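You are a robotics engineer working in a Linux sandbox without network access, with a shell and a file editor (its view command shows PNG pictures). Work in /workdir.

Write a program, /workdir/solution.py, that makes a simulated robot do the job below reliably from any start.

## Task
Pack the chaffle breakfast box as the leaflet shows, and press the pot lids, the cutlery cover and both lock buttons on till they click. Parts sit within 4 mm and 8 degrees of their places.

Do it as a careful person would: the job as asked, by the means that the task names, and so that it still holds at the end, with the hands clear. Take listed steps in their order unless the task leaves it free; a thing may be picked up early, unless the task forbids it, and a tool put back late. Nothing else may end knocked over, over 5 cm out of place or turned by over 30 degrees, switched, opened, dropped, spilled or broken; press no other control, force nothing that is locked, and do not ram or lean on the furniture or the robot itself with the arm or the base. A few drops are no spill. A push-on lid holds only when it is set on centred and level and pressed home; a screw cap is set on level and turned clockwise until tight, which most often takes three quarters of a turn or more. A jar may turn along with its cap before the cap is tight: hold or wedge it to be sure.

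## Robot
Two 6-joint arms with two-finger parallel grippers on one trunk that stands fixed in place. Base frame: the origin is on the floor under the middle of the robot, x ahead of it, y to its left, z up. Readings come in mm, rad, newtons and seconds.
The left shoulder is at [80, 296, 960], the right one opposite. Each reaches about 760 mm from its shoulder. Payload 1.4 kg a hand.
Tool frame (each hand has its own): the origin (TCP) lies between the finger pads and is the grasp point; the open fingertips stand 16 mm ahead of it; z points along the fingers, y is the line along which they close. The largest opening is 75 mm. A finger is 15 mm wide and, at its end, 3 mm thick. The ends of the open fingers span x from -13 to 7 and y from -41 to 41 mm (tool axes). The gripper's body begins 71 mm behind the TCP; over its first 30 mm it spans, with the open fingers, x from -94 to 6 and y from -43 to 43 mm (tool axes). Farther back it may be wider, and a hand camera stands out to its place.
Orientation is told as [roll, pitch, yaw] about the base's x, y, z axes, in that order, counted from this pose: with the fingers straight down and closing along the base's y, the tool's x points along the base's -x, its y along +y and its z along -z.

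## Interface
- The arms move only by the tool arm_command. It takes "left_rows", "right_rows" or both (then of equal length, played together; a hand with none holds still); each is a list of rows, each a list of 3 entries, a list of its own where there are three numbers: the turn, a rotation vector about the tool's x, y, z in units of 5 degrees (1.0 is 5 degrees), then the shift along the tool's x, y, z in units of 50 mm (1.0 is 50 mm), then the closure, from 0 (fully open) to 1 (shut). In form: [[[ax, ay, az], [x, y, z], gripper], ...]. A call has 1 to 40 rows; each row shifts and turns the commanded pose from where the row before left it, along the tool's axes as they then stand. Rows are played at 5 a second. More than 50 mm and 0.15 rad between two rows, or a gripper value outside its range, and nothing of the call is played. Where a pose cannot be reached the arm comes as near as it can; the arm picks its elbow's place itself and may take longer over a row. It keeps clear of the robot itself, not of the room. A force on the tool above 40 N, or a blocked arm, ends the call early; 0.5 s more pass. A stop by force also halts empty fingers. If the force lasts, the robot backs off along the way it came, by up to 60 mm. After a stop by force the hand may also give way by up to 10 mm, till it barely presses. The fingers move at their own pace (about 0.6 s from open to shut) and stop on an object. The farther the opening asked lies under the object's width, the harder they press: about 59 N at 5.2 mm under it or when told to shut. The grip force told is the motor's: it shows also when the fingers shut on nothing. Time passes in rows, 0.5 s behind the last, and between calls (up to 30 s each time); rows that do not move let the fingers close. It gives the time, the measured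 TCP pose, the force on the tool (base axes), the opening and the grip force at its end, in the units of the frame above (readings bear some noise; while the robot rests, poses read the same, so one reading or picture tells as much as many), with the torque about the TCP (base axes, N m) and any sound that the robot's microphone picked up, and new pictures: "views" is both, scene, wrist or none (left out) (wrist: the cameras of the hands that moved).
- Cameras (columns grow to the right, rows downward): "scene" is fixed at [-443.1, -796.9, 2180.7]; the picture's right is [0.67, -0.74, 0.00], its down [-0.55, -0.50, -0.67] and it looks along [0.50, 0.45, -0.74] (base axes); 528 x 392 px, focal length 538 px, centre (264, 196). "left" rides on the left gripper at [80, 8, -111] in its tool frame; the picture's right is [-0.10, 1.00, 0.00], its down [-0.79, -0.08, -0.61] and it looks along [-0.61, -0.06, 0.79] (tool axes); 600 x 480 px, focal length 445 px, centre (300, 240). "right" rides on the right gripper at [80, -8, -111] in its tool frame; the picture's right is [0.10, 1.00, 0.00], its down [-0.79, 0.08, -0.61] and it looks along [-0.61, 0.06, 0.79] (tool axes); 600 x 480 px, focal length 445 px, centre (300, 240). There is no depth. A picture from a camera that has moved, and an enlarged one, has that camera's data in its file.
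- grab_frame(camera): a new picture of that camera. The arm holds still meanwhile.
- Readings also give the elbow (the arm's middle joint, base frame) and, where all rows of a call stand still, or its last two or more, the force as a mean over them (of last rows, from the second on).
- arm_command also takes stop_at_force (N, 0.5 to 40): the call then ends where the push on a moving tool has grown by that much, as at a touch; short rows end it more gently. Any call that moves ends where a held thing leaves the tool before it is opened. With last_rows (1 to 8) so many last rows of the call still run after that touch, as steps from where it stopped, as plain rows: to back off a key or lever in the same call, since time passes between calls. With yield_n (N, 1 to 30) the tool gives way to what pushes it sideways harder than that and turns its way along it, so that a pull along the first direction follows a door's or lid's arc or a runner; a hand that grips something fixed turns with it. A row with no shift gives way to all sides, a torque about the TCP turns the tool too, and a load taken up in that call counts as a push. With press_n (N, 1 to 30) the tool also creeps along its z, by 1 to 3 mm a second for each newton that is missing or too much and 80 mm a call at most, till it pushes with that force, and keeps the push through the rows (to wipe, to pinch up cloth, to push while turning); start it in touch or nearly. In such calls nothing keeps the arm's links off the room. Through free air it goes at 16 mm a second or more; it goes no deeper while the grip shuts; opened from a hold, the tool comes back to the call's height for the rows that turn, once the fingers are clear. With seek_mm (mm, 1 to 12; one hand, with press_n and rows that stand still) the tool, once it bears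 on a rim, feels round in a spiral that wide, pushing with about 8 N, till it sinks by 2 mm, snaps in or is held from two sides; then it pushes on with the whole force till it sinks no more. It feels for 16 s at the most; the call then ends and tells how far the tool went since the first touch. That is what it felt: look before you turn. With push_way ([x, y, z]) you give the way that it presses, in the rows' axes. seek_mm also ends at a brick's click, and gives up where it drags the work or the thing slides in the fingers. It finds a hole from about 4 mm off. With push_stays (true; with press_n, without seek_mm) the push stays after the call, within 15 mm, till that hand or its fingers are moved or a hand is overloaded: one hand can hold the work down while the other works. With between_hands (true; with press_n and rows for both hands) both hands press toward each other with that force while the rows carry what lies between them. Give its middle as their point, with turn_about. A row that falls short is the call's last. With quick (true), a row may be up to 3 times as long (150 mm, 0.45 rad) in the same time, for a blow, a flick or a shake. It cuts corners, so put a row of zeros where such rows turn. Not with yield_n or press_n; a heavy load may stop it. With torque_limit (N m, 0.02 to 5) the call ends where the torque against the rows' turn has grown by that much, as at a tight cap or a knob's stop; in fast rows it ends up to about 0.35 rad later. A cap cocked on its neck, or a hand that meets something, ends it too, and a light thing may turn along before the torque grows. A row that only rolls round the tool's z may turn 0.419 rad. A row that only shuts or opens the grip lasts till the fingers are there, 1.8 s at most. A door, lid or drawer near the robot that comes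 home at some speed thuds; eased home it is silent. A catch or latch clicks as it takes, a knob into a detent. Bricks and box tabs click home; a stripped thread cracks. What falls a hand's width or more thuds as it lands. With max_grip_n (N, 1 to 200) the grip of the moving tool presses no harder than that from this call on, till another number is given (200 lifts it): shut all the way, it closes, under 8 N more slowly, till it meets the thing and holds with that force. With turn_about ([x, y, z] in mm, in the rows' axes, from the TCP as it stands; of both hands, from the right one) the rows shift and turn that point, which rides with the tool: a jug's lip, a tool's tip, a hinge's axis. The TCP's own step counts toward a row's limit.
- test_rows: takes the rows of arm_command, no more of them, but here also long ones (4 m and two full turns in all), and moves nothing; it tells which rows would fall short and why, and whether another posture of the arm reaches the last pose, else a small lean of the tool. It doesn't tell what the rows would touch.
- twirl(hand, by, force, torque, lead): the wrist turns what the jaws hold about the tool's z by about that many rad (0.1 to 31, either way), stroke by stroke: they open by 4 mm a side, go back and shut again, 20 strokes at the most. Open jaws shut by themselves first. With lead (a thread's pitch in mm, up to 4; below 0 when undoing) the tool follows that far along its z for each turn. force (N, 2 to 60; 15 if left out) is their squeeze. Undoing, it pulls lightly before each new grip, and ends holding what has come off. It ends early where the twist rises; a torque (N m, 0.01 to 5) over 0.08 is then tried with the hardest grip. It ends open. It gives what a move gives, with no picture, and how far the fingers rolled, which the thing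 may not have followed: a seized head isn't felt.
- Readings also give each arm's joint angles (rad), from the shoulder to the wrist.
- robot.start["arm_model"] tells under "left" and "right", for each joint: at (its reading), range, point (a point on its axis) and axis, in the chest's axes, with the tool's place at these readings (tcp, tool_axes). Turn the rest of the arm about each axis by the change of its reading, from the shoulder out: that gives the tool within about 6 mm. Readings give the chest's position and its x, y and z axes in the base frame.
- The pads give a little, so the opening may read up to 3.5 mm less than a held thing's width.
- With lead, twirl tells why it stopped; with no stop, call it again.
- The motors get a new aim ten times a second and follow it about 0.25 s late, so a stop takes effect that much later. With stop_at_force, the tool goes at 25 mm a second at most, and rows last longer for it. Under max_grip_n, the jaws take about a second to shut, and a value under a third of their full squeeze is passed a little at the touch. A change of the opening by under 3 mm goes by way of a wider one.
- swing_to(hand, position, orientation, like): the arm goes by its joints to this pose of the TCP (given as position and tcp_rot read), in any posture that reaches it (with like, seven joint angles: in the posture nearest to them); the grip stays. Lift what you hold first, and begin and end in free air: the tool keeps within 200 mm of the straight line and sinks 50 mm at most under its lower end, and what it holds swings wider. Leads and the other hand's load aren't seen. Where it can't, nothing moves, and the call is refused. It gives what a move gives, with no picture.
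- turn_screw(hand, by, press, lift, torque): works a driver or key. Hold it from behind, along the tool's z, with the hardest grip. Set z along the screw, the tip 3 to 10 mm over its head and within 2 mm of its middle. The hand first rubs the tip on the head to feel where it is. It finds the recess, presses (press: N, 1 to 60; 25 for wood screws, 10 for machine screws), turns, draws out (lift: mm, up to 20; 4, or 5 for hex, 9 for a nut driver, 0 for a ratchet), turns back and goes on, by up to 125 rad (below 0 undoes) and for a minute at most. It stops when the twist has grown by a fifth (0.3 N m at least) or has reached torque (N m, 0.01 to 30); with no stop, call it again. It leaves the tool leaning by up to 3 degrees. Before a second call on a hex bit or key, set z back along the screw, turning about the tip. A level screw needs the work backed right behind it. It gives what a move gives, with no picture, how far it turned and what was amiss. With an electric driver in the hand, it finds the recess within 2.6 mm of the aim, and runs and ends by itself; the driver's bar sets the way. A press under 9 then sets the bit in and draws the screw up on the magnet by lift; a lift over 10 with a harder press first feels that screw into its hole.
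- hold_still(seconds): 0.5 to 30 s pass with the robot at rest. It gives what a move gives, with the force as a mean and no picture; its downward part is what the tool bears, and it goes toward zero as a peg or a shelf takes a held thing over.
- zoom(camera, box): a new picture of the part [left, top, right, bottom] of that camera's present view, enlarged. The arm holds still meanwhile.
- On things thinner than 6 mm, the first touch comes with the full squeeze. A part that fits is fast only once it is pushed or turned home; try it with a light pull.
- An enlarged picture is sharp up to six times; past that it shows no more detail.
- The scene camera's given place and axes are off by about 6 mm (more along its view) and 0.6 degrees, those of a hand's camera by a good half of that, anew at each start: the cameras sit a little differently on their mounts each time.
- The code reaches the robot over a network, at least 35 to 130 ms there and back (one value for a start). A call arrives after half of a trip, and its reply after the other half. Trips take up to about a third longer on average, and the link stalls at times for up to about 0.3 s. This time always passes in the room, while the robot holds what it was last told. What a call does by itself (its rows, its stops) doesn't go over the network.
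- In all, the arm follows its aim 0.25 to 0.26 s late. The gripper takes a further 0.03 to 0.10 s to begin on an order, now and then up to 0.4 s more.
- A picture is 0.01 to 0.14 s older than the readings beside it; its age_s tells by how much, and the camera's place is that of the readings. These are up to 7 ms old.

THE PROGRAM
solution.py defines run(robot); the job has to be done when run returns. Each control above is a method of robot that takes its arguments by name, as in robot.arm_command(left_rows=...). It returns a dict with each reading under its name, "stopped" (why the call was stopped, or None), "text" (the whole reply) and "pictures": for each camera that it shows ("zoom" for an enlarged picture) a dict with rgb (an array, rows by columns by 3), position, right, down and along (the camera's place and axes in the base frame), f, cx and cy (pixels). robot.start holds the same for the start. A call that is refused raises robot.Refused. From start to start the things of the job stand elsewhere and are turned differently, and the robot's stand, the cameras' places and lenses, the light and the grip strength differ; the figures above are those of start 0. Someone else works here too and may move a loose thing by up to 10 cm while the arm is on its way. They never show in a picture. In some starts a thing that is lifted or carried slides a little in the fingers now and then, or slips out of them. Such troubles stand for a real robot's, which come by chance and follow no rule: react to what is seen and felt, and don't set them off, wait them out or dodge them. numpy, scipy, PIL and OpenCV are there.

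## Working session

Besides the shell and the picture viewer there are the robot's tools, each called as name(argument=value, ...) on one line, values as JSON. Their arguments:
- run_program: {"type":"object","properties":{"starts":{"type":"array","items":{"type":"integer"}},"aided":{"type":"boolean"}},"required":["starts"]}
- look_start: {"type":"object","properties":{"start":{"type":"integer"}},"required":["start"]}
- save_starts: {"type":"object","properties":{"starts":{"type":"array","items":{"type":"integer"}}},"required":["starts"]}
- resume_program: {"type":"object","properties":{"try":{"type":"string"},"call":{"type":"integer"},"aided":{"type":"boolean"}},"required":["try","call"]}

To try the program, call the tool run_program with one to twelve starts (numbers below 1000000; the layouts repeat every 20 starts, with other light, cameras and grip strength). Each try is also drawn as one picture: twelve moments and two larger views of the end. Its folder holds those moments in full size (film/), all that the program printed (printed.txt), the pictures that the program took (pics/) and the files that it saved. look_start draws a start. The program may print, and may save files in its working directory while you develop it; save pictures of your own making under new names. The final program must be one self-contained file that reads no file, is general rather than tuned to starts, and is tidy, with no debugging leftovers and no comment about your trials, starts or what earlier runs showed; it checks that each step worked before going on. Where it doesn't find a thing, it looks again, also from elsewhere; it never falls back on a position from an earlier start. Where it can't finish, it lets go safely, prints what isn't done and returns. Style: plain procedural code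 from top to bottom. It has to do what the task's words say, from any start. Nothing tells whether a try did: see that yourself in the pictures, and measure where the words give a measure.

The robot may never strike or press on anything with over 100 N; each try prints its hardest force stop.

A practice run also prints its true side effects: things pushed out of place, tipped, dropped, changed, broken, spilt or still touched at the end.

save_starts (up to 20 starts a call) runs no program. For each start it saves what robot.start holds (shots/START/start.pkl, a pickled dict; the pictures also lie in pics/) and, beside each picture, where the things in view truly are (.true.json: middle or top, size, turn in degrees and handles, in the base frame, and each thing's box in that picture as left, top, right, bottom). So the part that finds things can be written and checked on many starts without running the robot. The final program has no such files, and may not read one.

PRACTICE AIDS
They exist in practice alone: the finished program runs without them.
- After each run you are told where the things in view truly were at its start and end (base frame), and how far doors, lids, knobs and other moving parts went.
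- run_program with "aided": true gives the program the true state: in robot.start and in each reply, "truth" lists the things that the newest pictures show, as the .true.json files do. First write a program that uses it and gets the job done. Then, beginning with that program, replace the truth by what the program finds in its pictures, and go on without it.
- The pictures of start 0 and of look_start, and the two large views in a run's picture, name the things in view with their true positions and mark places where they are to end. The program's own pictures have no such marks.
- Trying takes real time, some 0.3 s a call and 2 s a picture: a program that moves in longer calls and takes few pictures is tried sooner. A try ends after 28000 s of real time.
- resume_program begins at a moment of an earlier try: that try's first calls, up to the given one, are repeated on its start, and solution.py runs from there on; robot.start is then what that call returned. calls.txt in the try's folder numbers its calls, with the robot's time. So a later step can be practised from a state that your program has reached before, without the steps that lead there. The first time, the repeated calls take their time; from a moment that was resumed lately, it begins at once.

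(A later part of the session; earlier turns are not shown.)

```bash
cd /workdir && cat src/h_grips.py
```

```text
# ---------------------------------------------------------------- choosing grips

PAD = np.array([(x, 0, z) for z in np.arange(14, -11, -2.5) for x in np.arange(3, max(-13, 0.92 * z - 19), -2.5)])
FACE_CENTRE = np.array([100, 70])


def pinch(width, corners, enough, frame=np.eye(4), merit=0.):
    """Two opposite faces of a part, across the y of a frame; enough is the area (mm2) that holds well."""
    face = np.zeros(2 * FACE_CENTRE[::-1], np.float32)
    cv2.fillConvexPoly(face, cv2.convexHull(np.round(corners + FACE_CENTRE).astype(np.int32)), 1)
    return dict(width=width, face=cv2.blur(face, (3, 3)), points=cv2.findNonZero(face)[:, 0] - FACE_CENTRE,
                enough=enough, frame=frame, merit=merit)


def area(x0, x1, z0, z1):
    return block(x0, x1, 0, 0, z0, z1)[:, ::2]


def lying_pinch(height, length, thick):
    """Across the height of a plate that has fallen over."""
    return pinch(height, area(-length / 2, length / 2, -thick / 2, thick / 2), 10 * thick, shift(z=height / 2) @ about(0, np.pi / 2), -1.)


PINCHES = {
    'long divider': [pinch(3, area(-77, 77, 2, 53), 200), lying_pinch(54, 150, 6)],
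    'short divider': [pinch(3, area(-50, 50, 2, 53), 200), lying_pinch(54, 96, 6)],
    'chaffle': [pinch(12.8, 43 * np.c_[np.cos(np.linspace(0, np.pi)), np.sin(np.linspace(0, np.pi))], 170), lying_pinch(46.4, 12, 9)],
    'ice pack': [pinch(23, area(-42, 42, 4, 49), 120), lying_pinch(53, 80, 13)],
    'sausage': [pinch(19.8, area(-36, 36, 8, 12), 50)],
    'syrup pot': [pinch(38.2, area(-2, 2, 1, 37), 70)], 'cheese pot': [pinch(38.2, area(-2, 2, 1, 37), 70)],
    'pot lid': [pinch(45.2, area(-2, 2, 1, 9), 32)], 'button': [pinch(20, area(-2, 2, 1, 12), 42)],
    'fork': [pinch(10.8, area(-65, 18, 2, 8), 50)], 'spoon': [pinch(10.8, area(-65, 18, 2, 8), 50)],
    'cover': [pinch(57.2, area(-78, 78, 1, 11), 90)],
    'lid': [pinch(49.6, area(-75, 75, 5, 16), 100)] + [pinch(2.6, area(-40, 40, 5, 16), 100, shift(y=y), -1.) for y in (-23.5, 23.5)],
    'box': [pinch(9.5, area(-4.7, 4.7, 25, 54), 130, shift(y=s * 78.1)) for s in (1, -1)]
    + [pinch(2.5, area(30 * e, 95 * e, 30, 61), 220, shift(y=s * 81.5)) for s in (1, -1) for e in (1, -1)]}
SLANTED = {'long divider': 1., 'short divider': 1., 'chaffle': 1.2, 'ice pack': 1.2, 'sausage': 0.8,
           'lid': 0.3, 'cover': 0.15, 'fork': 0.4, 'spoon': 0.4}
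DROPS = {'sausage': 8, 'ice pack': 26, 'fork': 11, 'spoon': 11, 'chaffle': 8}
LEVEL_MERIT = np.array([-np.inf, 0, 1.4, 2.3, 2.8, 3.])
HOVER = 45.


def shape_grips(name, which, tools):
    """Centres tool poses, in the part's frame, between the faces of their pinches and tells how well they hold.

    A tool may come at a slant; 'grip' is its pose once the part has turned into the fingers.
    """
    count = len(tools)
    out = dict(which=which, tool=tools.copy(), grip=tools.copy(), span=np.zeros(count), width=np.zeros(count), mark=np.zeros(count))
    for k, faces in enumerate(PINCHES[name]):
        these = which == k
        local = inverse(faces['frame']) @ tools[these]
        pads, sign = apply(local, PAD), np.sign(local[:, 1, 1])
        across = local[:, :3, 1] * sign[:, None]
        reaches, areas, middle = [], [], 0
        for s in (1, -1):
            way = (s * faces['width'] / 2 - pads[..., 1]) / across[:, 1:2]
            hits = pads[..., ::2] + way[..., None] * across[:, None, ::2]
            touch = lookup(faces['face'], hits + FACE_CENTRE)
            reaches.append(np.where(touch > 0.3, s * way, -200).max(1, initial=-200))
            areas.append(touch.sum(1) * 6.25)
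            middle = middle + (touch * hits[..., 0]).sum(1) / (2 * touch.sum(1) + 1e-6)
        local[:, :3, 3] += across * (reaches[0] - reaches[1])[:, None] / 2
        slant, hold = np.arccos(np.minimum(across[:, 1], 1)), np.minimum(*areas) / faces['enough']
        square = screw(np.c_[0 * across, unit(np.cross(across, [0, 1, 0])) * slant[:, None]]) @ local
        square[:, :3, 3] = local[:, :3, 3] * [1, 0, 1]
        lever = abs(middle - apply(inverse(faces['frame']), [KINDS[name]['middle']])[0, 0])
        out['tool'][these], out['grip'][these] = faces['frame'] @ local, faces['frame'] @ square
        out['span'][these], out['width'][these] = sum(reaches), faces['width']
        out['mark'][these] = np.where((hold > 0.25) & (slant < SLANTED.get(name, 0) + 0.01),
                                      faces['merit'] + 4 * np.minimum(hold, 1) - lever / 30 - 3 * slant, -np.inf)
    return out


def some_of(table, rows):
    return {key: column[rows] for key, column in table.items()}


def together(*tables):
    return {key: np.concatenate([table[key] for table in tables]) for key in tables[0]}


def best_of(table, count=None):
    order = np.argsort(-table['mark'])
    return some_of(table, order[np.isfinite(table['mark'][order])][:count])


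def spots_on(name, which):
    """Poses on the upper faces of pinches."""
    spots = np.zeros((len(which), 4, 4))
    for k, faces in enumerate(PINCHES[name]):
        x, z = faces['points'][RANDOM.integers(len(faces['points']), size=(2, (which == k).sum()))].T
        spots[which == k] = faces['frame'] @ shift(x[:, 0], 0, z.max(1))
    return spots


def pad_spots(count):
    return shift(*-PAD[RANDOM.integers(len(PAD) // 2, size=count)].T)


def square_grips(name, count):
    """Grips that come square to the faces."""
    which = RANDOM.integers(len(PINCHES[name]), size=count)
    turns = about(1, np.pi + RANDOM.uniform(-1.3, 1.3, count) * RANDOM.choice([0.3, 1], count)) @ about(2, RANDOM.choice([0, np.pi], count))
    return shape_grips(name, which, spots_on(name, which) @ turns @ pad_spots(count))


def slanting_grips(hand, part, count):
    """Grips that come from where the arm can reach."""
    which = RANDOM.integers(len(PINCHES[part['kind']]), size=count)
    toward = np.arctan2(*(centre_of(part) - shoulder(hand))[1::-1])
    yaw, lean, roll = RANDOM.uniform([-1.3, 0, -2.1], [1.3, 1.3, 2.1], (count, 3)).T
    tools = about(2, toward + yaw * RANDOM.choice([0.4, 1], count)) @ about(1, -lean) @ about(2, roll) @ about(1, np.pi)
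    spots = part['pose'] @ spots_on(part['kind'], which)
    tools[:, :3, 3] = spots[:, :3, 3]
    tools = tools @ pad_spots(count)
    good = np.flatnonzero(abs((tools[:, :3, 1] * spots[:, :3, 1]).sum(1)) > np.cos(SLANTED[part['kind']]))
    good = good[comfort(hand, tools[good]) > 0][:3000]
    return shape_grips(part['kind'], which[good], inverse(part['pose']) @ tools[good])


def comfort(hand, tools, q=None):
    """How easily the arm takes tool poses: 1 with room to spare, below 0 where it cannot."""
    q = solve_joints(hand, tools) if q is None else q
    reach = 516 * (np.cos(0.09) - np.cos((np.nan_to_num(q[..., 2]) - 0.24) / 2))
    return np.minimum(np.minimum(joint_room(hand, q) / 0.15, reach / 20), 1)


def rate(hand, tools, openings, worth, maps, lift):
    """Marks for tool poses at which to take or leave a part, coming from and going to a height above."""
    shape = tools.shape[:-2]
    tools, openings, worth = tools.reshape(-1, 4, 4), np.broadcast_to(openings, shape).ravel(), np.broadcast_to(worth, shape).ravel()
    marks, worth = np.full(len(tools), -np.inf), worth - np.arccos(np.clip(-tools[:, 2, 2], -1, 1)) ** 2
    some = np.flatnonzero(np.isfinite(worth) & (tools[:, 2, 2] < -0.25))
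    for height in (lift, 0):
        q = solve_joints(hand, shift(z=height) @ tools[some])
        ease = comfort(hand, None, q)
        worth[some] += ease
        some, q = some[ease > 0.1], q[ease > 0.1]
    marks[some] = worth[some] + LEVEL_MERIT[clearance(tools[some], openings[some], maps)] - 0.12 * abs(q - true_joints(hand))[:, 5]
    cramped = np.isfinite(marks[some]) & (norm((tools[some, :3, 3] - shoulder(hand))[:, :2]) < 370)
    marks[some[cramped][body_gap(hand, q[cramped]) < 0]] = -np.inf
    return marks.reshape(shape)


def spin_of(name, numbers):
    """Turns about a part's spin axis, chosen by numbers from 0 to 1."""
    shape = KINDS[name]
    angles = {2: 2 * np.pi * numbers, 0: 0.7 * (2 * numbers - 1) * abs(2 * numbers - 1), None: 0 * numbers}[shape['spin']]
    return shift(*shape['middle']) @ about(shape['spin'] or 0, angles) @ shift(*-shape['middle'])


def taking(part, maps):
    """The task of picking a part up. A way of doing it: the spin of the grip about the part, and the opening."""
    name = part['kind']

    def tools_for(grips, ways):
        return (part['pose'] @ spin_of(name, ways[:, 0]) @ grips['tool'][:, None],
                np.minimum(grips['span'][:, None] + 7 + 22 * ways[:, 1].clip(0, 1), FULL_OPENING))

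    def judge(hand, grips, ways):
        tools, openings = tools_for(grips, ways)
        tipping = abs((part['pose'] @ (grips['tool'] - grips['grip']))[:, 2, 1:2])
        return rate(hand, tools, openings, -(6 if 'divider' in name else 2) * tipping - openings / 60, maps, HOVER)
    return dict(key='take', judge=judge, tools=tools_for, size=2, count=4 if KINDS[name]['spin'] is None else 40)


def seating(part, seat, maps):
    """The task of setting a part into its seat. A way of doing it: its spin, its end for end, the height to let go from."""
    name, lift = part['kind'], max(25., TABLE + RIM + 14 - seat[2, 3])

    def drop_for(ways):
        return DROPS.get(name, 0) * (1.3 * ways[:, 2] - 0.3).clip(0, 1)

    def poses_for(ways):
        return seat @ about(2, np.pi * (ways[:, 1] > 0.5) * KINDS[name]['flip']) @ spin_of(name, ways[:, 0])

    def judge(hand, grips, ways):
        tools = shift(z=drop_for(ways)) @ poses_for(ways) @ grips['grip'][:, None]
        return rate(hand, tools, grips['width'][:, None] + (-2 if name in ('fork', 'spoon') else 4), -0.15 * drop_for(ways), maps, lift)
    return dict(key='leave', judge=judge, drop=drop_for, poses=poses_for, size=3, lift=lift,
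                count=40 if KINDS[name]['spin'] is not None else 12 if name in DROPS else 4)


def parking(part, maps, hands, reserved=()):
    """The task of standing a part on a free spot within reach of one of the hands. A way of doing it: turn and place."""
    shape, here = KINDS[part['kind']], centre_of(part)[:2]
    taken = np.where(WORLD['table'], maps[0], 2 * TABLE)
    stamp(taken, reserved)
    room = cv2.distanceTransform((taken < TABLE + 2).astype(np.uint8), cv2.DIST_L2, 3)
    spots = np.argwhere(room[::5, ::5] > 16 + shape['size'][1] / 2) * 5 + ORIGIN
    spots = spots[np.argsort(np.min([np.maximum(norm(spots - shoulder(h)[:2]), 480) for h in hands], 0) + norm(spots - here) / 5)[:2500]]

    def poses_for(ways):
        x, y = spots[(ways[:, 1] % 1 * len(spots)).astype(int)].T
        return shift(x, y, TABLE) @ about(2, 2 * np.pi * ways[:, 0])

    def judge(hand, grips, ways):
        poses = poses_for(ways)
        free = room[cells(apply(poses, shape['cloud']))].min(1)
        far = np.min([norm(poses[:, :2, 3] - shoulder(h)[:2]) for h in hands], 0)
        worth = np.where(free > 14, np.minimum(free, 35) / 12 - 3, -np.inf) - np.maximum(far - 480, 0) / 30 - norm(poses[:, :2, 3] - here) / 400
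        return rate(hand, poses @ grips['grip'][:, None], grips['width'][:, None] + 10, worth, maps, HOVER)
    return dict(key='leave', judge=judge, drop=lambda ways: 0 * ways[:, 0], poses=poses_for, size=2, lift=HOVER, count=240)


def with_task(hand, grips, task, known=None, more=1):
    """The grips that serve for a task as well, each with its best way of doing it; known ways are varied."""
    count = task['count'] * more
    ways = (RANDOM.permuted(np.indices((count, task['size']))[0], axis=0) + RANDOM.random((count, task['size']))) / count
    if known is not None:
        varied = known[RANDOM.integers(len(known), size=count // 3)]
        ways = np.vstack([known[:2], varied + RANDOM.normal(size=varied.shape) * RANDOM.choice([0.015, 0.1], varied.shape), ways[:count // 4 + 1]])
    marks = task['judge'](hand, grips, ways)
    return best_of({**grips, 'mark': grips['mark'] + marks.max(1), task['key']: ways[marks.argmax(1)]})


def improved(hand, name, grips, tasks, rounds=3):
    """Of the grips and of variations of the best, those that serve for all the tasks, the best first."""
    grips = best_of(grips)
    for task in tasks:
        grips = with_task(hand, grips, task)
    for turn in range(rounds if len(grips['mark']) else 0):
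        parents = some_of(grips, (RANDOM.random(200) ** 2 * min(len(grips['mark']), 16)).astype(int))
        slanting = abs(parents['tool'] - parents['grip']).max((1, 2)) > 0.005
        moves = RANDOM.normal(size=(200, 6)) * [5, 0, 3, 0.1, 0.16, 0.1] * RANDOM.choice([0.25, 1], (200, 1)) * 0.8 ** turn
        moves[~slanting, 3::2] = 0
        children = best_of(shape_grips(name, parents['which'], parents['tool'] @ screw(moves)))
        for task in tasks:
            children = with_task(hand, children, task, grips[task['key']][:8])
        grips = best_of(together(grips, children))
    return grips


def top_mark(grips):
    return grips['mark'].max(initial=-np.inf)


def picks(hand, part, maps):
    """The ways for a hand to pick a part up, the best first."""
    name, task = part['kind'], taking(part, maps)
    grips = improved(hand, name, square_grips(name, 300 if KINDS[name]['spin'] is not None else 1500), [task])
    if name in SLANTED and top_mark(grips) < 7:
        grips = best_of(together(grips, improved(hand, name, slanting_grips(hand, part, 60000), [task], rounds=8)))
    return grips


def leavings(hand, name, task):
    """The grips with which a hand can set a part down, the best first."""
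    return improved(hand, name, square_grips(name, 20000 // max(task['count'], 25)), [task], rounds=2)


# ---------------------------------------------------------------- passing a part from hand to hand

HAND_BALLS = np.array([(x, s * y, z, r, s) for s in (1, -1) for x, y, z, r in
                       ((-2, 1, 10, 7), (-7, 2, -1, 11), (-13, 4, -17, 18), (-12, 8, -42, 19), (-40, 8, -48, 22))]
                      + [(x, y, -82, 42, 0) for x in (-22, -66) for y in (-31, 31)]
                      + [(-44, 0, -130, 36, 0), (-44, 0, -175, 40, 0), (86, 0, -120, 27, 0), (35, 0, -120, 22, 0)], float)
APPROACH = 50.


def hand_balls(tools, openings):
    return apply(tools, HAND_BALLS[:, :3] + np.multiply.outer(openings, HAND_BALLS[:, 4:] * [0, 0.5, 0]))


def varied(grips, count):
    """The best grips, leaving out those that are much like a better one."""
    keys = np.c_[grips['which'], grips['grip'][:, :3, 3] / 7, grips['grip'][:, :3, 2] / 0.25, grips['grip'][:, :3, 1]].round()
    return some_of(grips, np.sort(np.unique(keys, axis=0, return_index=True)[1])[:count])


def plan_handover(hand, name, given, taken, maps):
    """The best pair of grips for giving and for taking a part, with the part's pose in the air; None if there is none."""
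    given, taken, other, shape = varied(given, 40), varied(taken, 90), OTHER[hand], KINDS[name]
    turns = shape['alike'][::9 if shape['spin'] is not None else 1]
    taken = together(*[{**taken, 'grip': turn @ taken['grip']} for turn in turns])
    radii, giver, gaps = HAND_BALLS[:, 3], hand_balls(given['grip'], given['width']).astype(np.float32), np.inf
    for back in (0, 25):
        taker = hand_balls(taken['grip'] @ shift(z=-back), taken['width'] + 18).astype(np.float32)
        gaps = np.minimum(gaps, [(norm(taker[:, :, None] - balls) - radii[:, None] - radii).min((1, 2)) for balls in giver])
        body = (norm(taker[:, 10:, None] - shape['cloud']) - radii[10:, None]).min((1, 2))
        gaps = np.where(body > 0, gaps, -1)
    marks = np.where(gaps > 3, given['mark'][:, None] + taken['mark'] + np.minimum(gaps, 12) / 6, -np.inf)
    for _ in range(12):
        i, j = np.unravel_index(marks.argmax(), marks.shape)
        if not np.isfinite(marks[i, j]):
            break
        poses = shift(*RANDOM.uniform([300, -130, TABLE + 110], [480, 130, TABLE + 240], (5000, 3)).T)
        poses[:, :3, :3] = Rotation.from_quat(RANDOM.normal(size=(5000, 4))).as_matrix()
        ease = np.ones(len(poses))
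        for h, tool in ((hand, given['grip'][i]), (other, taken['grip'][j]), (other, taken['grip'][j] @ shift(z=-APPROACH))):
            ease = np.minimum(ease, comfort(h, poses @ tool))
            poses, ease = poses[ease > 0.5], ease[ease > 0.5]
        q, other_q = solve_joints(hand, poses @ given['grip'][i]), solve_joints(other, poses @ taken['grip'][j])
        a, b = balls(hand, q), balls(other, other_q)
        apart = norm(a[:, :, None] - b[:, None]) - ARM_BALLS[:, 4:] - ARM_BALLS[:, 4]
        room = np.min([apart[:, :9].min((1, 2)), apart[:, :, :9].min((1, 2)), body_gap(hand, q) + 10, body_gap(other, other_q) + 10,
                       headroom(hand, q, maps), headroom(other, other_q, maps), above(poses, shape['cloud'], maps[-1])], 0)
        if (room > 20).any():
            worth = np.where(room > 20, ease + np.minimum(room, 50) / 50 - (poses[:, 2, 3] - TABLE) / 150, -np.inf)
            return dict(given=some_of(given, [i]), taken=some_of(taken, [j]), pose=poses[worth.argmax()], mark=marks[i, j])
        marks -= 0.3 * np.outer(given['grip'][:, :3, 2] @ given['grip'][i, :3, 2] > 0.95, taken['grip'][:, :3, 2] @ taken['grip'][j, :3, 2] > 0.95)
        marks[i, j] = -np.inf
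    return None
```

```bash
cd /workdir && cat src/j_handling.py src/k_job.py
```

```text
# ---------------------------------------------------------------- handling a part

SQUEEZE = {'sausage': 25, 'chaffle': 25, 'syrup pot': 35, 'cheese pot': 35}
ENTRY = {'long divider': 58, 'short divider': 58, 'sausage': 9, 'ice pack': 58, 'chaffle': 15, 'syrup pot': 7, 'cheese pot': 7,
         'pot lid': 9, 'lid': 16, 'button': 11, 'fork': 13, 'spoon': 13, 'cover': 10}
PRESSED = ('pot lid', 'button', 'cover')


def hover_over(hand, tool, least, maps):
    """The lowest pose, at least so far above a tool pose, in which the hand and its load are clear of everything."""
    tools = shift(z=np.r_[np.arange(least, 135, 8), np.arange(least, 0, -8)]) @ tool
    q = solve_joints(hand, tools)
    good = np.flatnonzero(joint_room(hand, q) > 0.005)
    if not len(good):
        return tool
    return tools[good[np.minimum(headroom(hand, q[good], maps), 4).argmax()]]


def rise(hand, least=HOVER, speed=90.):
    slide(hand, hover_over(hand, tool_pose(hand), least, relief()), speed)


def lower(hand, goal, heights, point=(0, 0, 0)):
    """Goes down by way of heights above a pose until something is in the way; tells how far above the pose it ends."""
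    for height in heights:
        slide(hand, shift(z=height) @ goal, 40.)
        left = (apply(tool_pose(hand), [point]) - apply(goal, [point]))[0, 2]
        if left > height + 5.5:
            break
    return left


def press(hand, goal, point):
    """Pushes a point that rides with the tool down, harder and harder, until there is a click; tells whether there was."""
    arm, heard, aside = ARMS[hand], WORLD['heard'], np.zeros(3)
    for force in (6, 11, 16, 21, 26, 31):
        spot = apply(tool_pose(hand), [point])[0]
        miss = spot - apply(goal, [point])[0]
        aside = aside - 0.5 * miss * [1, 1, 0]
        q = solve_joints(hand, shift(*aside[:2], miss[2]) @ goal)
        if joint_room(hand, q) < 0 or norm(miss[:2]) > 6 or WORLD['heard'] > heard:
            break
        torques = joint_screws(hand, links(hand, q)).T @ np.r_[0, 0, -force, np.cross(spot, [0, 0, -force])]
        aim = read_joints(hand, q) + arm['sag'] + torques / STIFFNESS + STICTION * np.tanh(torques / 500)
        send(hand, in_rows(hand, [arm['aim'], np.clip(aim, LOW, HIGH)], 0.15), rest=1)
    slide(hand, shift(z=(apply(tool_pose(hand), [point]) - apply(goal, [point]))[0, 2] + 1) @ goal)
    return WORLD['heard'] > heard


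def attach(hand, part, grips, grasp):
    """Notes that a hand holds a part; of the turns that leave the part alike, it is taken to be upright to the hand."""
    grasps = grasp @ KINDS[part['kind']]['alike']
    part.update(hand=hand, on=None, grasp=grasps[grasps[:, 2, 2].round(3).argmin()], which=grips['which'][0], width=grips['width'][0])
    ARMS[hand]['part'] = part


def let_go(hand, spare):
    part = ARMS[hand]['part']
    update_held()
    grip(hand, part['width'] + spare)
    ARMS[hand]['part'] = part['hand'] = None


def in_hand(part):
    """The grip in which a part is held, as a table of one."""
    return dict(which=np.array([part['which']]), grip=inverse(part['grasp'])[None], width=np.array([part['width']]), mark=np.zeros(1))


def check_hold(part, views):
    """Gives the part up for lost unless it is felt and seen between the fingers."""
    hand = part['hand']
    if ARMS[hand]['opening'] < part['width'] - 5.5 or not still_held(part, views):
        let_go(hand, 15)
        part['lost'] = True
        raise Setback(f'the {part["kind"]} is not in the {hand} hand')


def grab(hand, part, grips):
    """Brings the fingers round a part, after a last look at it, and shuts them."""
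    name, maps = part['kind'], relief()
    tool, opening = (v[0, 0] for v in taking(part, maps)['tools'](grips, grips['take']))
    on_part, before = inverse(part['pose']) @ tool, centre_of(part)
    grip(hand, opening)
    travel(hand, solve_joints(hand, hover_over(hand, tool, HOVER, maps)), maps, rest=1)
    tilted = part['pose'][2, 3] > TABLE + 1.5 or name in ('chaffle', 'sausage')
    views = [take(hand)]
    warps, (support,) = observe(views, [(part, resting(part, 3, 3, 1.5 if tilted else 0.5))])
    if support < 0.42:
        part['lost'] = not find_again(lowest(part), views)
        raise Setback(f'the {name} is not where it was')
    goal = inverse(warps[hand]) @ part['pose'] @ on_part
    if norm(centre_of(part) - before) > 4 or comfort(hand, goal) < 0:
        raise Setback(f'the {name} has shifted')
    depth = max(apply(part['pose'], KINDS[name]['hull'])[:, 2].max() - apply(goal, fingers(opening))[:, 2].min(), 0)
    settle(hand, shift(z=min(depth + 4, HOVER)) @ goal, 1.2, 3)
    if lower(hand, goal, np.linspace(depth, 0, int(depth / 14) + 2)[1:]) > 5:
        raise Setback(f'the fingers met something beside the {name}')
    settle(hand, goal, 1., 3, 30.)
    grip(hand, 0, min(SQUEEZE.get(name, 200), 15 if grips['span'][0] > grips['width'][0] + 3 else 200))
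    if not grips['width'][0] - 5.5 < ARMS[hand]['opening'] < grips['span'][0] + 5:
        grip(hand, opening)
        raise Setback(f'the fingers did not shut on the {name}')
    miss = screw(unscrew(inverse(tool_pose(hand)) @ goal) * [1, 0, 1, 0, 1, 0])
    attach(hand, part, grips, miss @ inverse(grips['grip'][0]) @ grips['tool'][0] @ inverse(on_part))


def pick_up(hand, part, grips):
    grab(hand, part, grips)
    if grips['span'][0] > grips['width'][0] + 3:
        slide(hand, hover_over(hand, tool_pose(hand), 30, [WORLD['fixtures']]), 30.)
        grip(hand, 0, SQUEEZE.get(part['kind'], 200))
        rise(hand, 10)
    else:
        rise(hand, speed=60.)
    check_hold(part, [take(hand)])


def hand_over(part, plan):
    """Passes a part to the other hand."""
    giver, name, grips = part['hand'], part['kind'], plan['taken']
    taker, maps = OTHER[giver], relief()
    grip(taker, grips['width'][0] + 18)
    travel(giver, solve_joints(giver, plan['pose'] @ inverse(part['grasp'])), maps)
    travel(taker, solve_joints(taker, plan['pose'] @ grips['grip'][0] @ shift(z=-APPROACH)), maps, rest=1)
    views, before = [take(giver), take(taker)], inverse(part['grasp'])
    check_hold(part, views)
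    warps, _ = observe(views, [(part, gripped(part))])
    if norm((inverse(part['grasp']) - before)[:3, 3]) > 4:
        raise Setback(f'the {name} has slid in the fingers')
    goal = inverse(warps[taker]) @ warps[giver] @ part['pose'] @ grips['grip'][0]
    settle(taker, goal @ shift(z=-28), 1.2, 3)
    if norm(settle(taker, goal, 1., 4, 40.)) > 4:
        slide(taker, goal @ shift(z=-APPROACH))
        raise Setback(f'the {taker} hand met the {name}')
    grip(taker, 0, SQUEEZE.get(name, 200))
    if abs(ARMS[taker]['opening'] - grips['width'][0]) > 5.5:
        grip(taker, grips['width'][0] + 18)
        slide(taker, goal @ shift(z=-APPROACH))
        raise Setback(f'the {taker} hand did not get the {name}')
    let_go(giver, 14)
    attach(taker, part, grips, inverse(grips['grip'][0]))
    slide(giver, hover_back(giver))
    travel(giver, home(giver), maps)
    check_hold(part, [take(taker)])


def hover_back(hand):
    """The pose farthest back along the fingers that the arm can take."""
    tools = tool_pose(hand) @ shift(z=-np.arange(APPROACH + 10, 0, -10))
    return tools[(joint_room(hand, solve_joints(hand, tools)) > 0).argmax()]


def way_down(part, task):
    """The best way of setting a part down as it is held, in a table that is empty if there is none."""
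    best = with_task(part['hand'], in_hand(part), task, more=6)
    if len(best['mark']):
        best = together(best, with_task(part['hand'], in_hand(part), task, best['leave'], more=4))
    return best_of(best, 1)


def bearers(base):
    """A part and what it sits on, with their priors, from the bottom up."""
    if base is None:
        return []
    return bearers(base.get('on')) + [(base, resting(base, 1.5, 0.6, 0.2) if base['kind'] in ('box', 'lid') else resting(base, 1.5, 2))]


def look_at_both(hand, part, base, busy):
    """Pictures of a part and of the place for it from both hands."""
    update_held()
    cloud = KINDS[part['kind']]['cloud']
    cloud = cloud[::len(cloud) // 20 + 1]
    spots = np.vstack([apply(links(hand, q)[6] @ part['grasp'], cloud) for q in busy] if part['hand'] else [apply(part['pose'], cloud)])
    return (watch(OTHER[hand], spots + [0, 0, 1], busy, around(part)) if base else []) + [take(hand)]


def set_down(part, task, way, base=None):
    """Sets a held part down: into a seat on a base, or on the table."""
    hand, name = part['hand'], part['kind']
    pose, drop = task['poses'](way)[0], task['drop'](way)[0]
    seat = inverse(base['pose']) @ pose if base else pose
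    entry = max(ENTRY[name] if base else 0, drop)
    maps = relief()
    tool = shift(z=drop) @ pose @ inverse(part['grasp'])
    travel(hand, solve_joints(hand, hover_over(hand, tool, max(task['lift'] - drop, 10), maps)), maps, rest=1)
    for attempt in range(6):
        before = inverse(part['grasp'])
        views = look_at_both(hand, part, base, [true_joints(hand), solve_joints(hand, tool)])
        check_hold(part, views)
        warps, supports = observe(views, bearers(base) + [(part, gripped(part))])
        if base and supports[0] < 0.4:
            WORLD['box']['lost'] = True
            raise Setback('the box is not where it was')
        slid = unscrew(part['grasp'] @ before)
        goal = inverse(warps[hand]) @ (base['pose'] if base else np.eye(4)) @ seat @ inverse(part['grasp'])
        if norm(slid[:3]) > 4 or norm(slid[3:]) > 6 * DEG or comfort(hand, shift(z=drop) @ goal) < 0:
            raise Setback(f'the {name} has slid in the fingers')
        goal = shift(*RANDOM.normal(size=2) * 0.4 * max(attempt - 1, 0)) @ goal
        point = apply(part['grasp'], [KINDS[name]['middle']])[0]
        settle(hand, shift(z=entry + 4) @ goal, 0.6, 6, 50., point)
        end = drop if drop > 0.5 else -3.5
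        heights = [h for h in (entry - 2, entry - 7, *np.linspace(entry - 7, end, int(entry / 16) + 2)[1:-1]) if h > end + 2] + [end]
        if lower(hand, goal, heights, point) < drop + 3 or name in PRESSED and base:
            break
        slide(hand, shift(z=entry + 10) @ goal)
    else:
        rise(hand, 10)
        raise Setback(f'the {name} does not go in')
    clicked = name in PRESSED and base and press(hand, goal, point)
    if drop <= 0.5:
        slide(hand, shift(z=(tool_pose(hand) - goal)[2, 3]) @ goal)
    let_go(hand, 4 if base else 10)
    part.update(pose=(base['pose'] if base else np.eye(4)) @ seat, on=base, clicked=clicked)
    rise(hand, 40)


# ---------------------------------------------------------------- the job

# The leaflet's steps in their order: the part, what it goes on, and its seat there.
STEPS = ([('long divider', 'box', shift(z=FLOOR) @ about(2, np.pi / 2))]
         + [('short divider', 'box', shift(x, y, FLOOR)) for x, y in zip((-55, 55), DIVIDER_ROWS)]
         + [('sausage', 'box', shift(55.2, y, FLOOR + 0.2)) for y in SAUSAGE_ROWS[::-1]]
         + [('ice pack', 'box', shift(-55.2, 64.9, FLOOR))]
         + [('chaffle', 'box', shift(-55.2, y, FLOOR)) for y in CHAFFLE_ROWS]
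         + [(pot, 'box', shift(x, RING_ROW, FLOOR)) for pot, x in zip(('syrup pot', 'cheese pot'), RINGS)]
         + [('pot lid', pot, shift(z=29)) for pot in ('syrup pot', 'cheese pot')]
         + [('lid', 'box', shift(z=RIM))]
         + [('button', 'box', shift(x, 0, RIM + 4.9)) for x in PINS]
         + [('fork', 'lid', shift(0, 11.8, 4.2)), ('spoon', 'lid', shift(0, -11.8, 4.2)), ('cover', 'lid', shift(z=7.3))])
FLAT = ('dividers', 'lid', 'ice pack', 'rack', 'cover', 'board', 'cheese pot', 'syrup pot', 'fork', 'spoon', 'pot lid', 'button')
FIXED = ('rack', 'board', 'stand')


def lacking(name):
    return max(sum(step[0] == name for step in STEPS), 1) - sum(part['kind'] == name for part in PARTS)


def take_stock():
    """Looks over the table and finds all that is on it."""
    y = WORLD['box']['pose'][1, 3]
    views = survey((260, y - 520), (830, y + 600))
    map_table(views)
    low, high = table_corners()
    for names, flat in ((FLAT, True), (('ice pack', 'chaffle', 'sausage'), False)):
        for name in filter(lacking, names):
            PARTS.extend(dict(kind=name, pose=pose, hand=None) for pose in find(name, views, low - 40, high + 40, lacking(name), flat))
        if flat:
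            recalibrate(views, list(PARTS))
    for stand in [part for part in PARTS if part['kind'] == 'dividers']:
        stand['kind'] = 'stand'
        PARTS.extend(dict(kind=name, pose=stand['pose'] @ pose, hand=None, on=stand) for name, pose in IN_STAND)
    for name, _, _ in STEPS:
        if lacking(name):
            PARTS.append(dict(kind=name, pose=None, hand=None))
            look_for(PARTS[-1])


def hands_for(pose):
    return [hand for hand in SIDE if norm((pose[:3, 3] - shoulder(hand))[:2]) < 800]


def choose_pick(part, task):
    """The hand and the grip for picking a part up: one that can set it down too, or else pass it on."""
    name, maps, options = part['kind'], relief(), []
    taken = {hand: leavings(hand, name, task) for hand in SIDE}
    for hand in hands_for(part['pose']):
        grips = picks(hand, part, maps)
        if len(grips['mark']):
            options.append((top_mark(grips) - 20, hand, grips))
            if len(taken[hand]['mark']):
                both = improved(hand, name, varied(grips, 250), [taking(part, maps), task])
                options.append((top_mark(both), hand, both))
    for mark, hand, grips in list(options):
        hope = mark + 20 + top_mark(taken[OTHER[hand]]) - 8
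        if 'leave' not in grips and hope > max(option[0] for option in options) and KINDS[name]['size'][0] > 60:
            plan = plan_handover(hand, name, grips, taken[OTHER[hand]], maps)
            if plan:
                options.append((plan['mark'] - 9.5, hand, plan['given']))
    if not options:
        raise Setback(f'no hand can get hold of the {name}')
    _, hand, grips = max(options, key=lambda option: option[0])
    return hand, some_of(grips, [0])


def change_grip(part, task, direct):
    """Passes a held part on, or stands it on the table, if that makes for a better grip; tells whether it did."""
    hand, name, maps = part['hand'], part['kind'], relief()
    taken, large = leavings(OTHER[hand], name, task), KINDS[name]['size'][0] > 60
    if large and top_mark(taken) - 7.5 > top_mark(direct):
        plan = plan_handover(hand, name, in_hand(part), taken, maps)
        if plan and plan['taken']['mark'][0] - 7.5 > top_mark(direct):
            hand_over(part, plan)
            return True
    if len(direct['mark']):
        return False
    if large and not len(taken['mark']) or 'divider' in name or part['which'] and name != 'lid':
        grips = best_of(square_grips(name, 1500))
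        plan = plan_handover(hand, name, in_hand(part), some_of(grips, grips['which'] == 0), maps)
        if plan:
            hand_over(part, plan)
            return True
    park = parking(part, maps, [OTHER[hand] if len(taken['mark']) else hand])
    way = way_down(part, park)
    if not len(way['mark']):
        raise Setback(f'there is no way to set the {name} down')
    set_down(part, park, way['leave'])
    return True


def recover(trouble):
    """Gets the hands clear after a setback and finds what has been lost."""
    print('setback:', trouble)
    for hand, arm in ARMS.items():
        update_held()
        if arm['part'] and arm['opening'] < arm['part']['width'] - 5.5:
            arm['part']['lost'] = True
            let_go(hand, 15)
        if headroom(hand, true_joints(hand)[None], relief())[0] < 0:
            rise(hand, 20)
    for part in PARTS:
        if part.pop('lost', False) or part['pose'] is None:
            find_box() if part is WORLD['box'] else look_for(part)


def persist(action, *arguments, tries=8):
    """Does an action, and tries it anew after each setback."""
    trouble = None
    for _ in range(tries):
        try:
            if trouble:
                recover(trouble)
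            return action(*arguments)
        except Setback as setback:
            trouble = setback
    raise trouble


def deliver(part, task_for, base=None):
    """Takes a part to where a task wants it, changing the grip on the way if need be; returns the hand that left it."""
    for _ in range(4):
        if not part['hand']:
            hand, grips = choose_pick(part, task_for(relief([part])))
            pick_up(hand, part, grips)
        hand, task = part['hand'], task_for(relief())
        way = way_down(part, task)
        if top_mark(way) > 2.5 or not change_grip(part, task, way):
            set_down(part, task, way['leave'], base)
            return hand
    raise Setback(f'no grip serves for the {part["kind"]}')


def box_goal():
    """Where the box is within easy reach with few things in the way, and those things."""
    box, others = WORLD['box']['pose'], standing([WORLD['box']])
    dx, dy = (v.ravel() for v in np.meshgrid(np.arange(0., -200, -5), np.arange(-100., 101, 10)))
    corners = apply(shift(dx, dy) @ box, panel(-55, 55, -65, 65, 0))[..., :2]
    far = np.min([norm(corners - shoulder(hand)[:2]) for hand in SIDE], 0).max(1)
    costs = (np.maximum(far - 515, 0) / 22) ** 2 + np.hypot(dx, dy) / 300 + 0.3 * (np.hypot(dx, dy) > 0)
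    costs[box[0, 3] + dx - 105 < table_corners()[0][0]] = np.inf
    shares, in_way = np.linspace(0.2, 1, 5)[:, None], []
    for part in others:
        points = apply(part['pose'], KINDS[part['kind']]['cloud'])
        local = abs(apply(inverse(shift(dx * shares, dy * shares) @ box), points)[..., :2]) - [111 + 24 * (points[:, 2].max() > TABLE + 48), 83]
        gaps = local.max(-1).min(-1)
        in_way.append((gaps.min(0) < min(6, gaps[:, dx ** 2 + dy ** 2 == 0].min() - 1)) | (gaps[-1] < (6 if part['kind'] in FIXED else 15)))
        costs += in_way[-1] * (100 if part['kind'] in FIXED or 'divider' in part['kind'] else 1 + KINDS[part['kind']]['size'][0] / 150)
    k = costs.argmin()
    return shift(dx[k], dy[k]) @ box, [part for part, hit in zip(others, in_way) if hit[k] and part['kind'] not in FIXED]


def drag_box(goal):
    """Draws the box over the table by its wall."""
    box, maps, options = WORLD['box'], relief(), []
    move = shift(*(goal - box['pose'])[:2, 3], 0.5)
    for hand in hands_for(box['pose']):
        grips = picks(hand, box, maps)
        ease = comfort(hand, move @ box['pose'] @ grips['tool'])
        options.append((hand, best_of({**grips, 'mark': np.where(ease > 0.2, grips['mark'] + ease, -np.inf)}, 1)))
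    hand, grips = max(options, key=lambda option: top_mark(option[1]))
    if not len(grips['mark']):
        raise Setback('no hand can get hold of the box')
    grab(hand, box, grips)
    try:
        slide(hand, move @ tool_pose(hand), 45.)
    finally:
        let_go(hand, 12)
        box['pose'] = shift(*box['pose'][:2, 3], TABLE) @ about(2, heading(box['pose']))
    rise(hand)
    if observe([take(hand)], [(box, resting(box, 4, 2, 0.2))])[1][0] < 0.4:
        box['lost'] = True
        raise Setback('the box has not followed the hand')


def bring_box_near():
    """Draws the box to where the arms reach into all of it, having put aside what is in the way."""
    box = WORLD['box']
    goal, in_way = box_goal()
    if norm((goal - box['pose'])[:2, 3]) < 8:
        return
    lane = [solid(np.vstack([apply(pose, block(-135, 135, -95, 95, 0, RIM)) for pose in (box['pose'], goal)]))]
    for part in in_way:
        deliver(part, lambda maps: parking(part, maps, list(SIDE), lane))
    drag_box(goal)


def seat_error(part, seat):
    """How far (mm) and by what angle (degrees) a part is off its seat."""
    shape, pose = KINDS[part['kind']], part['on']['pose'] @ seat
    turned_by = norm(unscrew(inverse(pose) @ part['pose'] @ shape['alike'])[:, 3:]).min()
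    return (centre_of(part) - apply(pose, [shape['middle']])[0]), turned_by / DEG


def pack(part, base, seat):
    """Puts a part into its seat and makes sure that it sits there."""
    hand = deliver(part, lambda maps: seating(part, base['pose'] @ seat, maps), base)
    views = look_at_both(hand, part, base, [true_joints(hand)])
    support = observe(views, bearers(base) + [(part, resting(part, 3, 4, 3))])[1][-1]
    miss, angle = seat_error(part, seat)
    if support < 0.35:
        part.update(lost=True, on=None)
        raise Setback(f'the {part["kind"]} is not in its seat')
    if norm(miss) > 3.3 or angle > 7:
        raise Setback(f'the {part["kind"]} sits {norm(miss):.1f} mm and {angle:.0f} degrees off')
    part['done'] = True


def do_step(name, on, seat):
    """One step of the leaflet, with the part of its kind that is best to be had."""
    base = next(part for part in PARTS if part['kind'] == on)
    spare = [part for part in PARTS if part['kind'] == name and not part.get('done')]

    def distance(part):
        return min(norm(centre_of(part) - shoulder(hand)) for hand in SIDE) * (-1 if 'divider' in name else 1)
    pack(min(spare, key=lambda part: (not part['hand'], part.get('on') is not base, distance(part))), base, seat)
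    if name == 'lid':
        lid = next(part for part in PARTS if part['kind'] == 'lid')
        lid['pose'] = lid['pose'] @ about(2, np.pi * ((inverse(base['pose']) @ lid['pose'])[0, 0] < 0))
```

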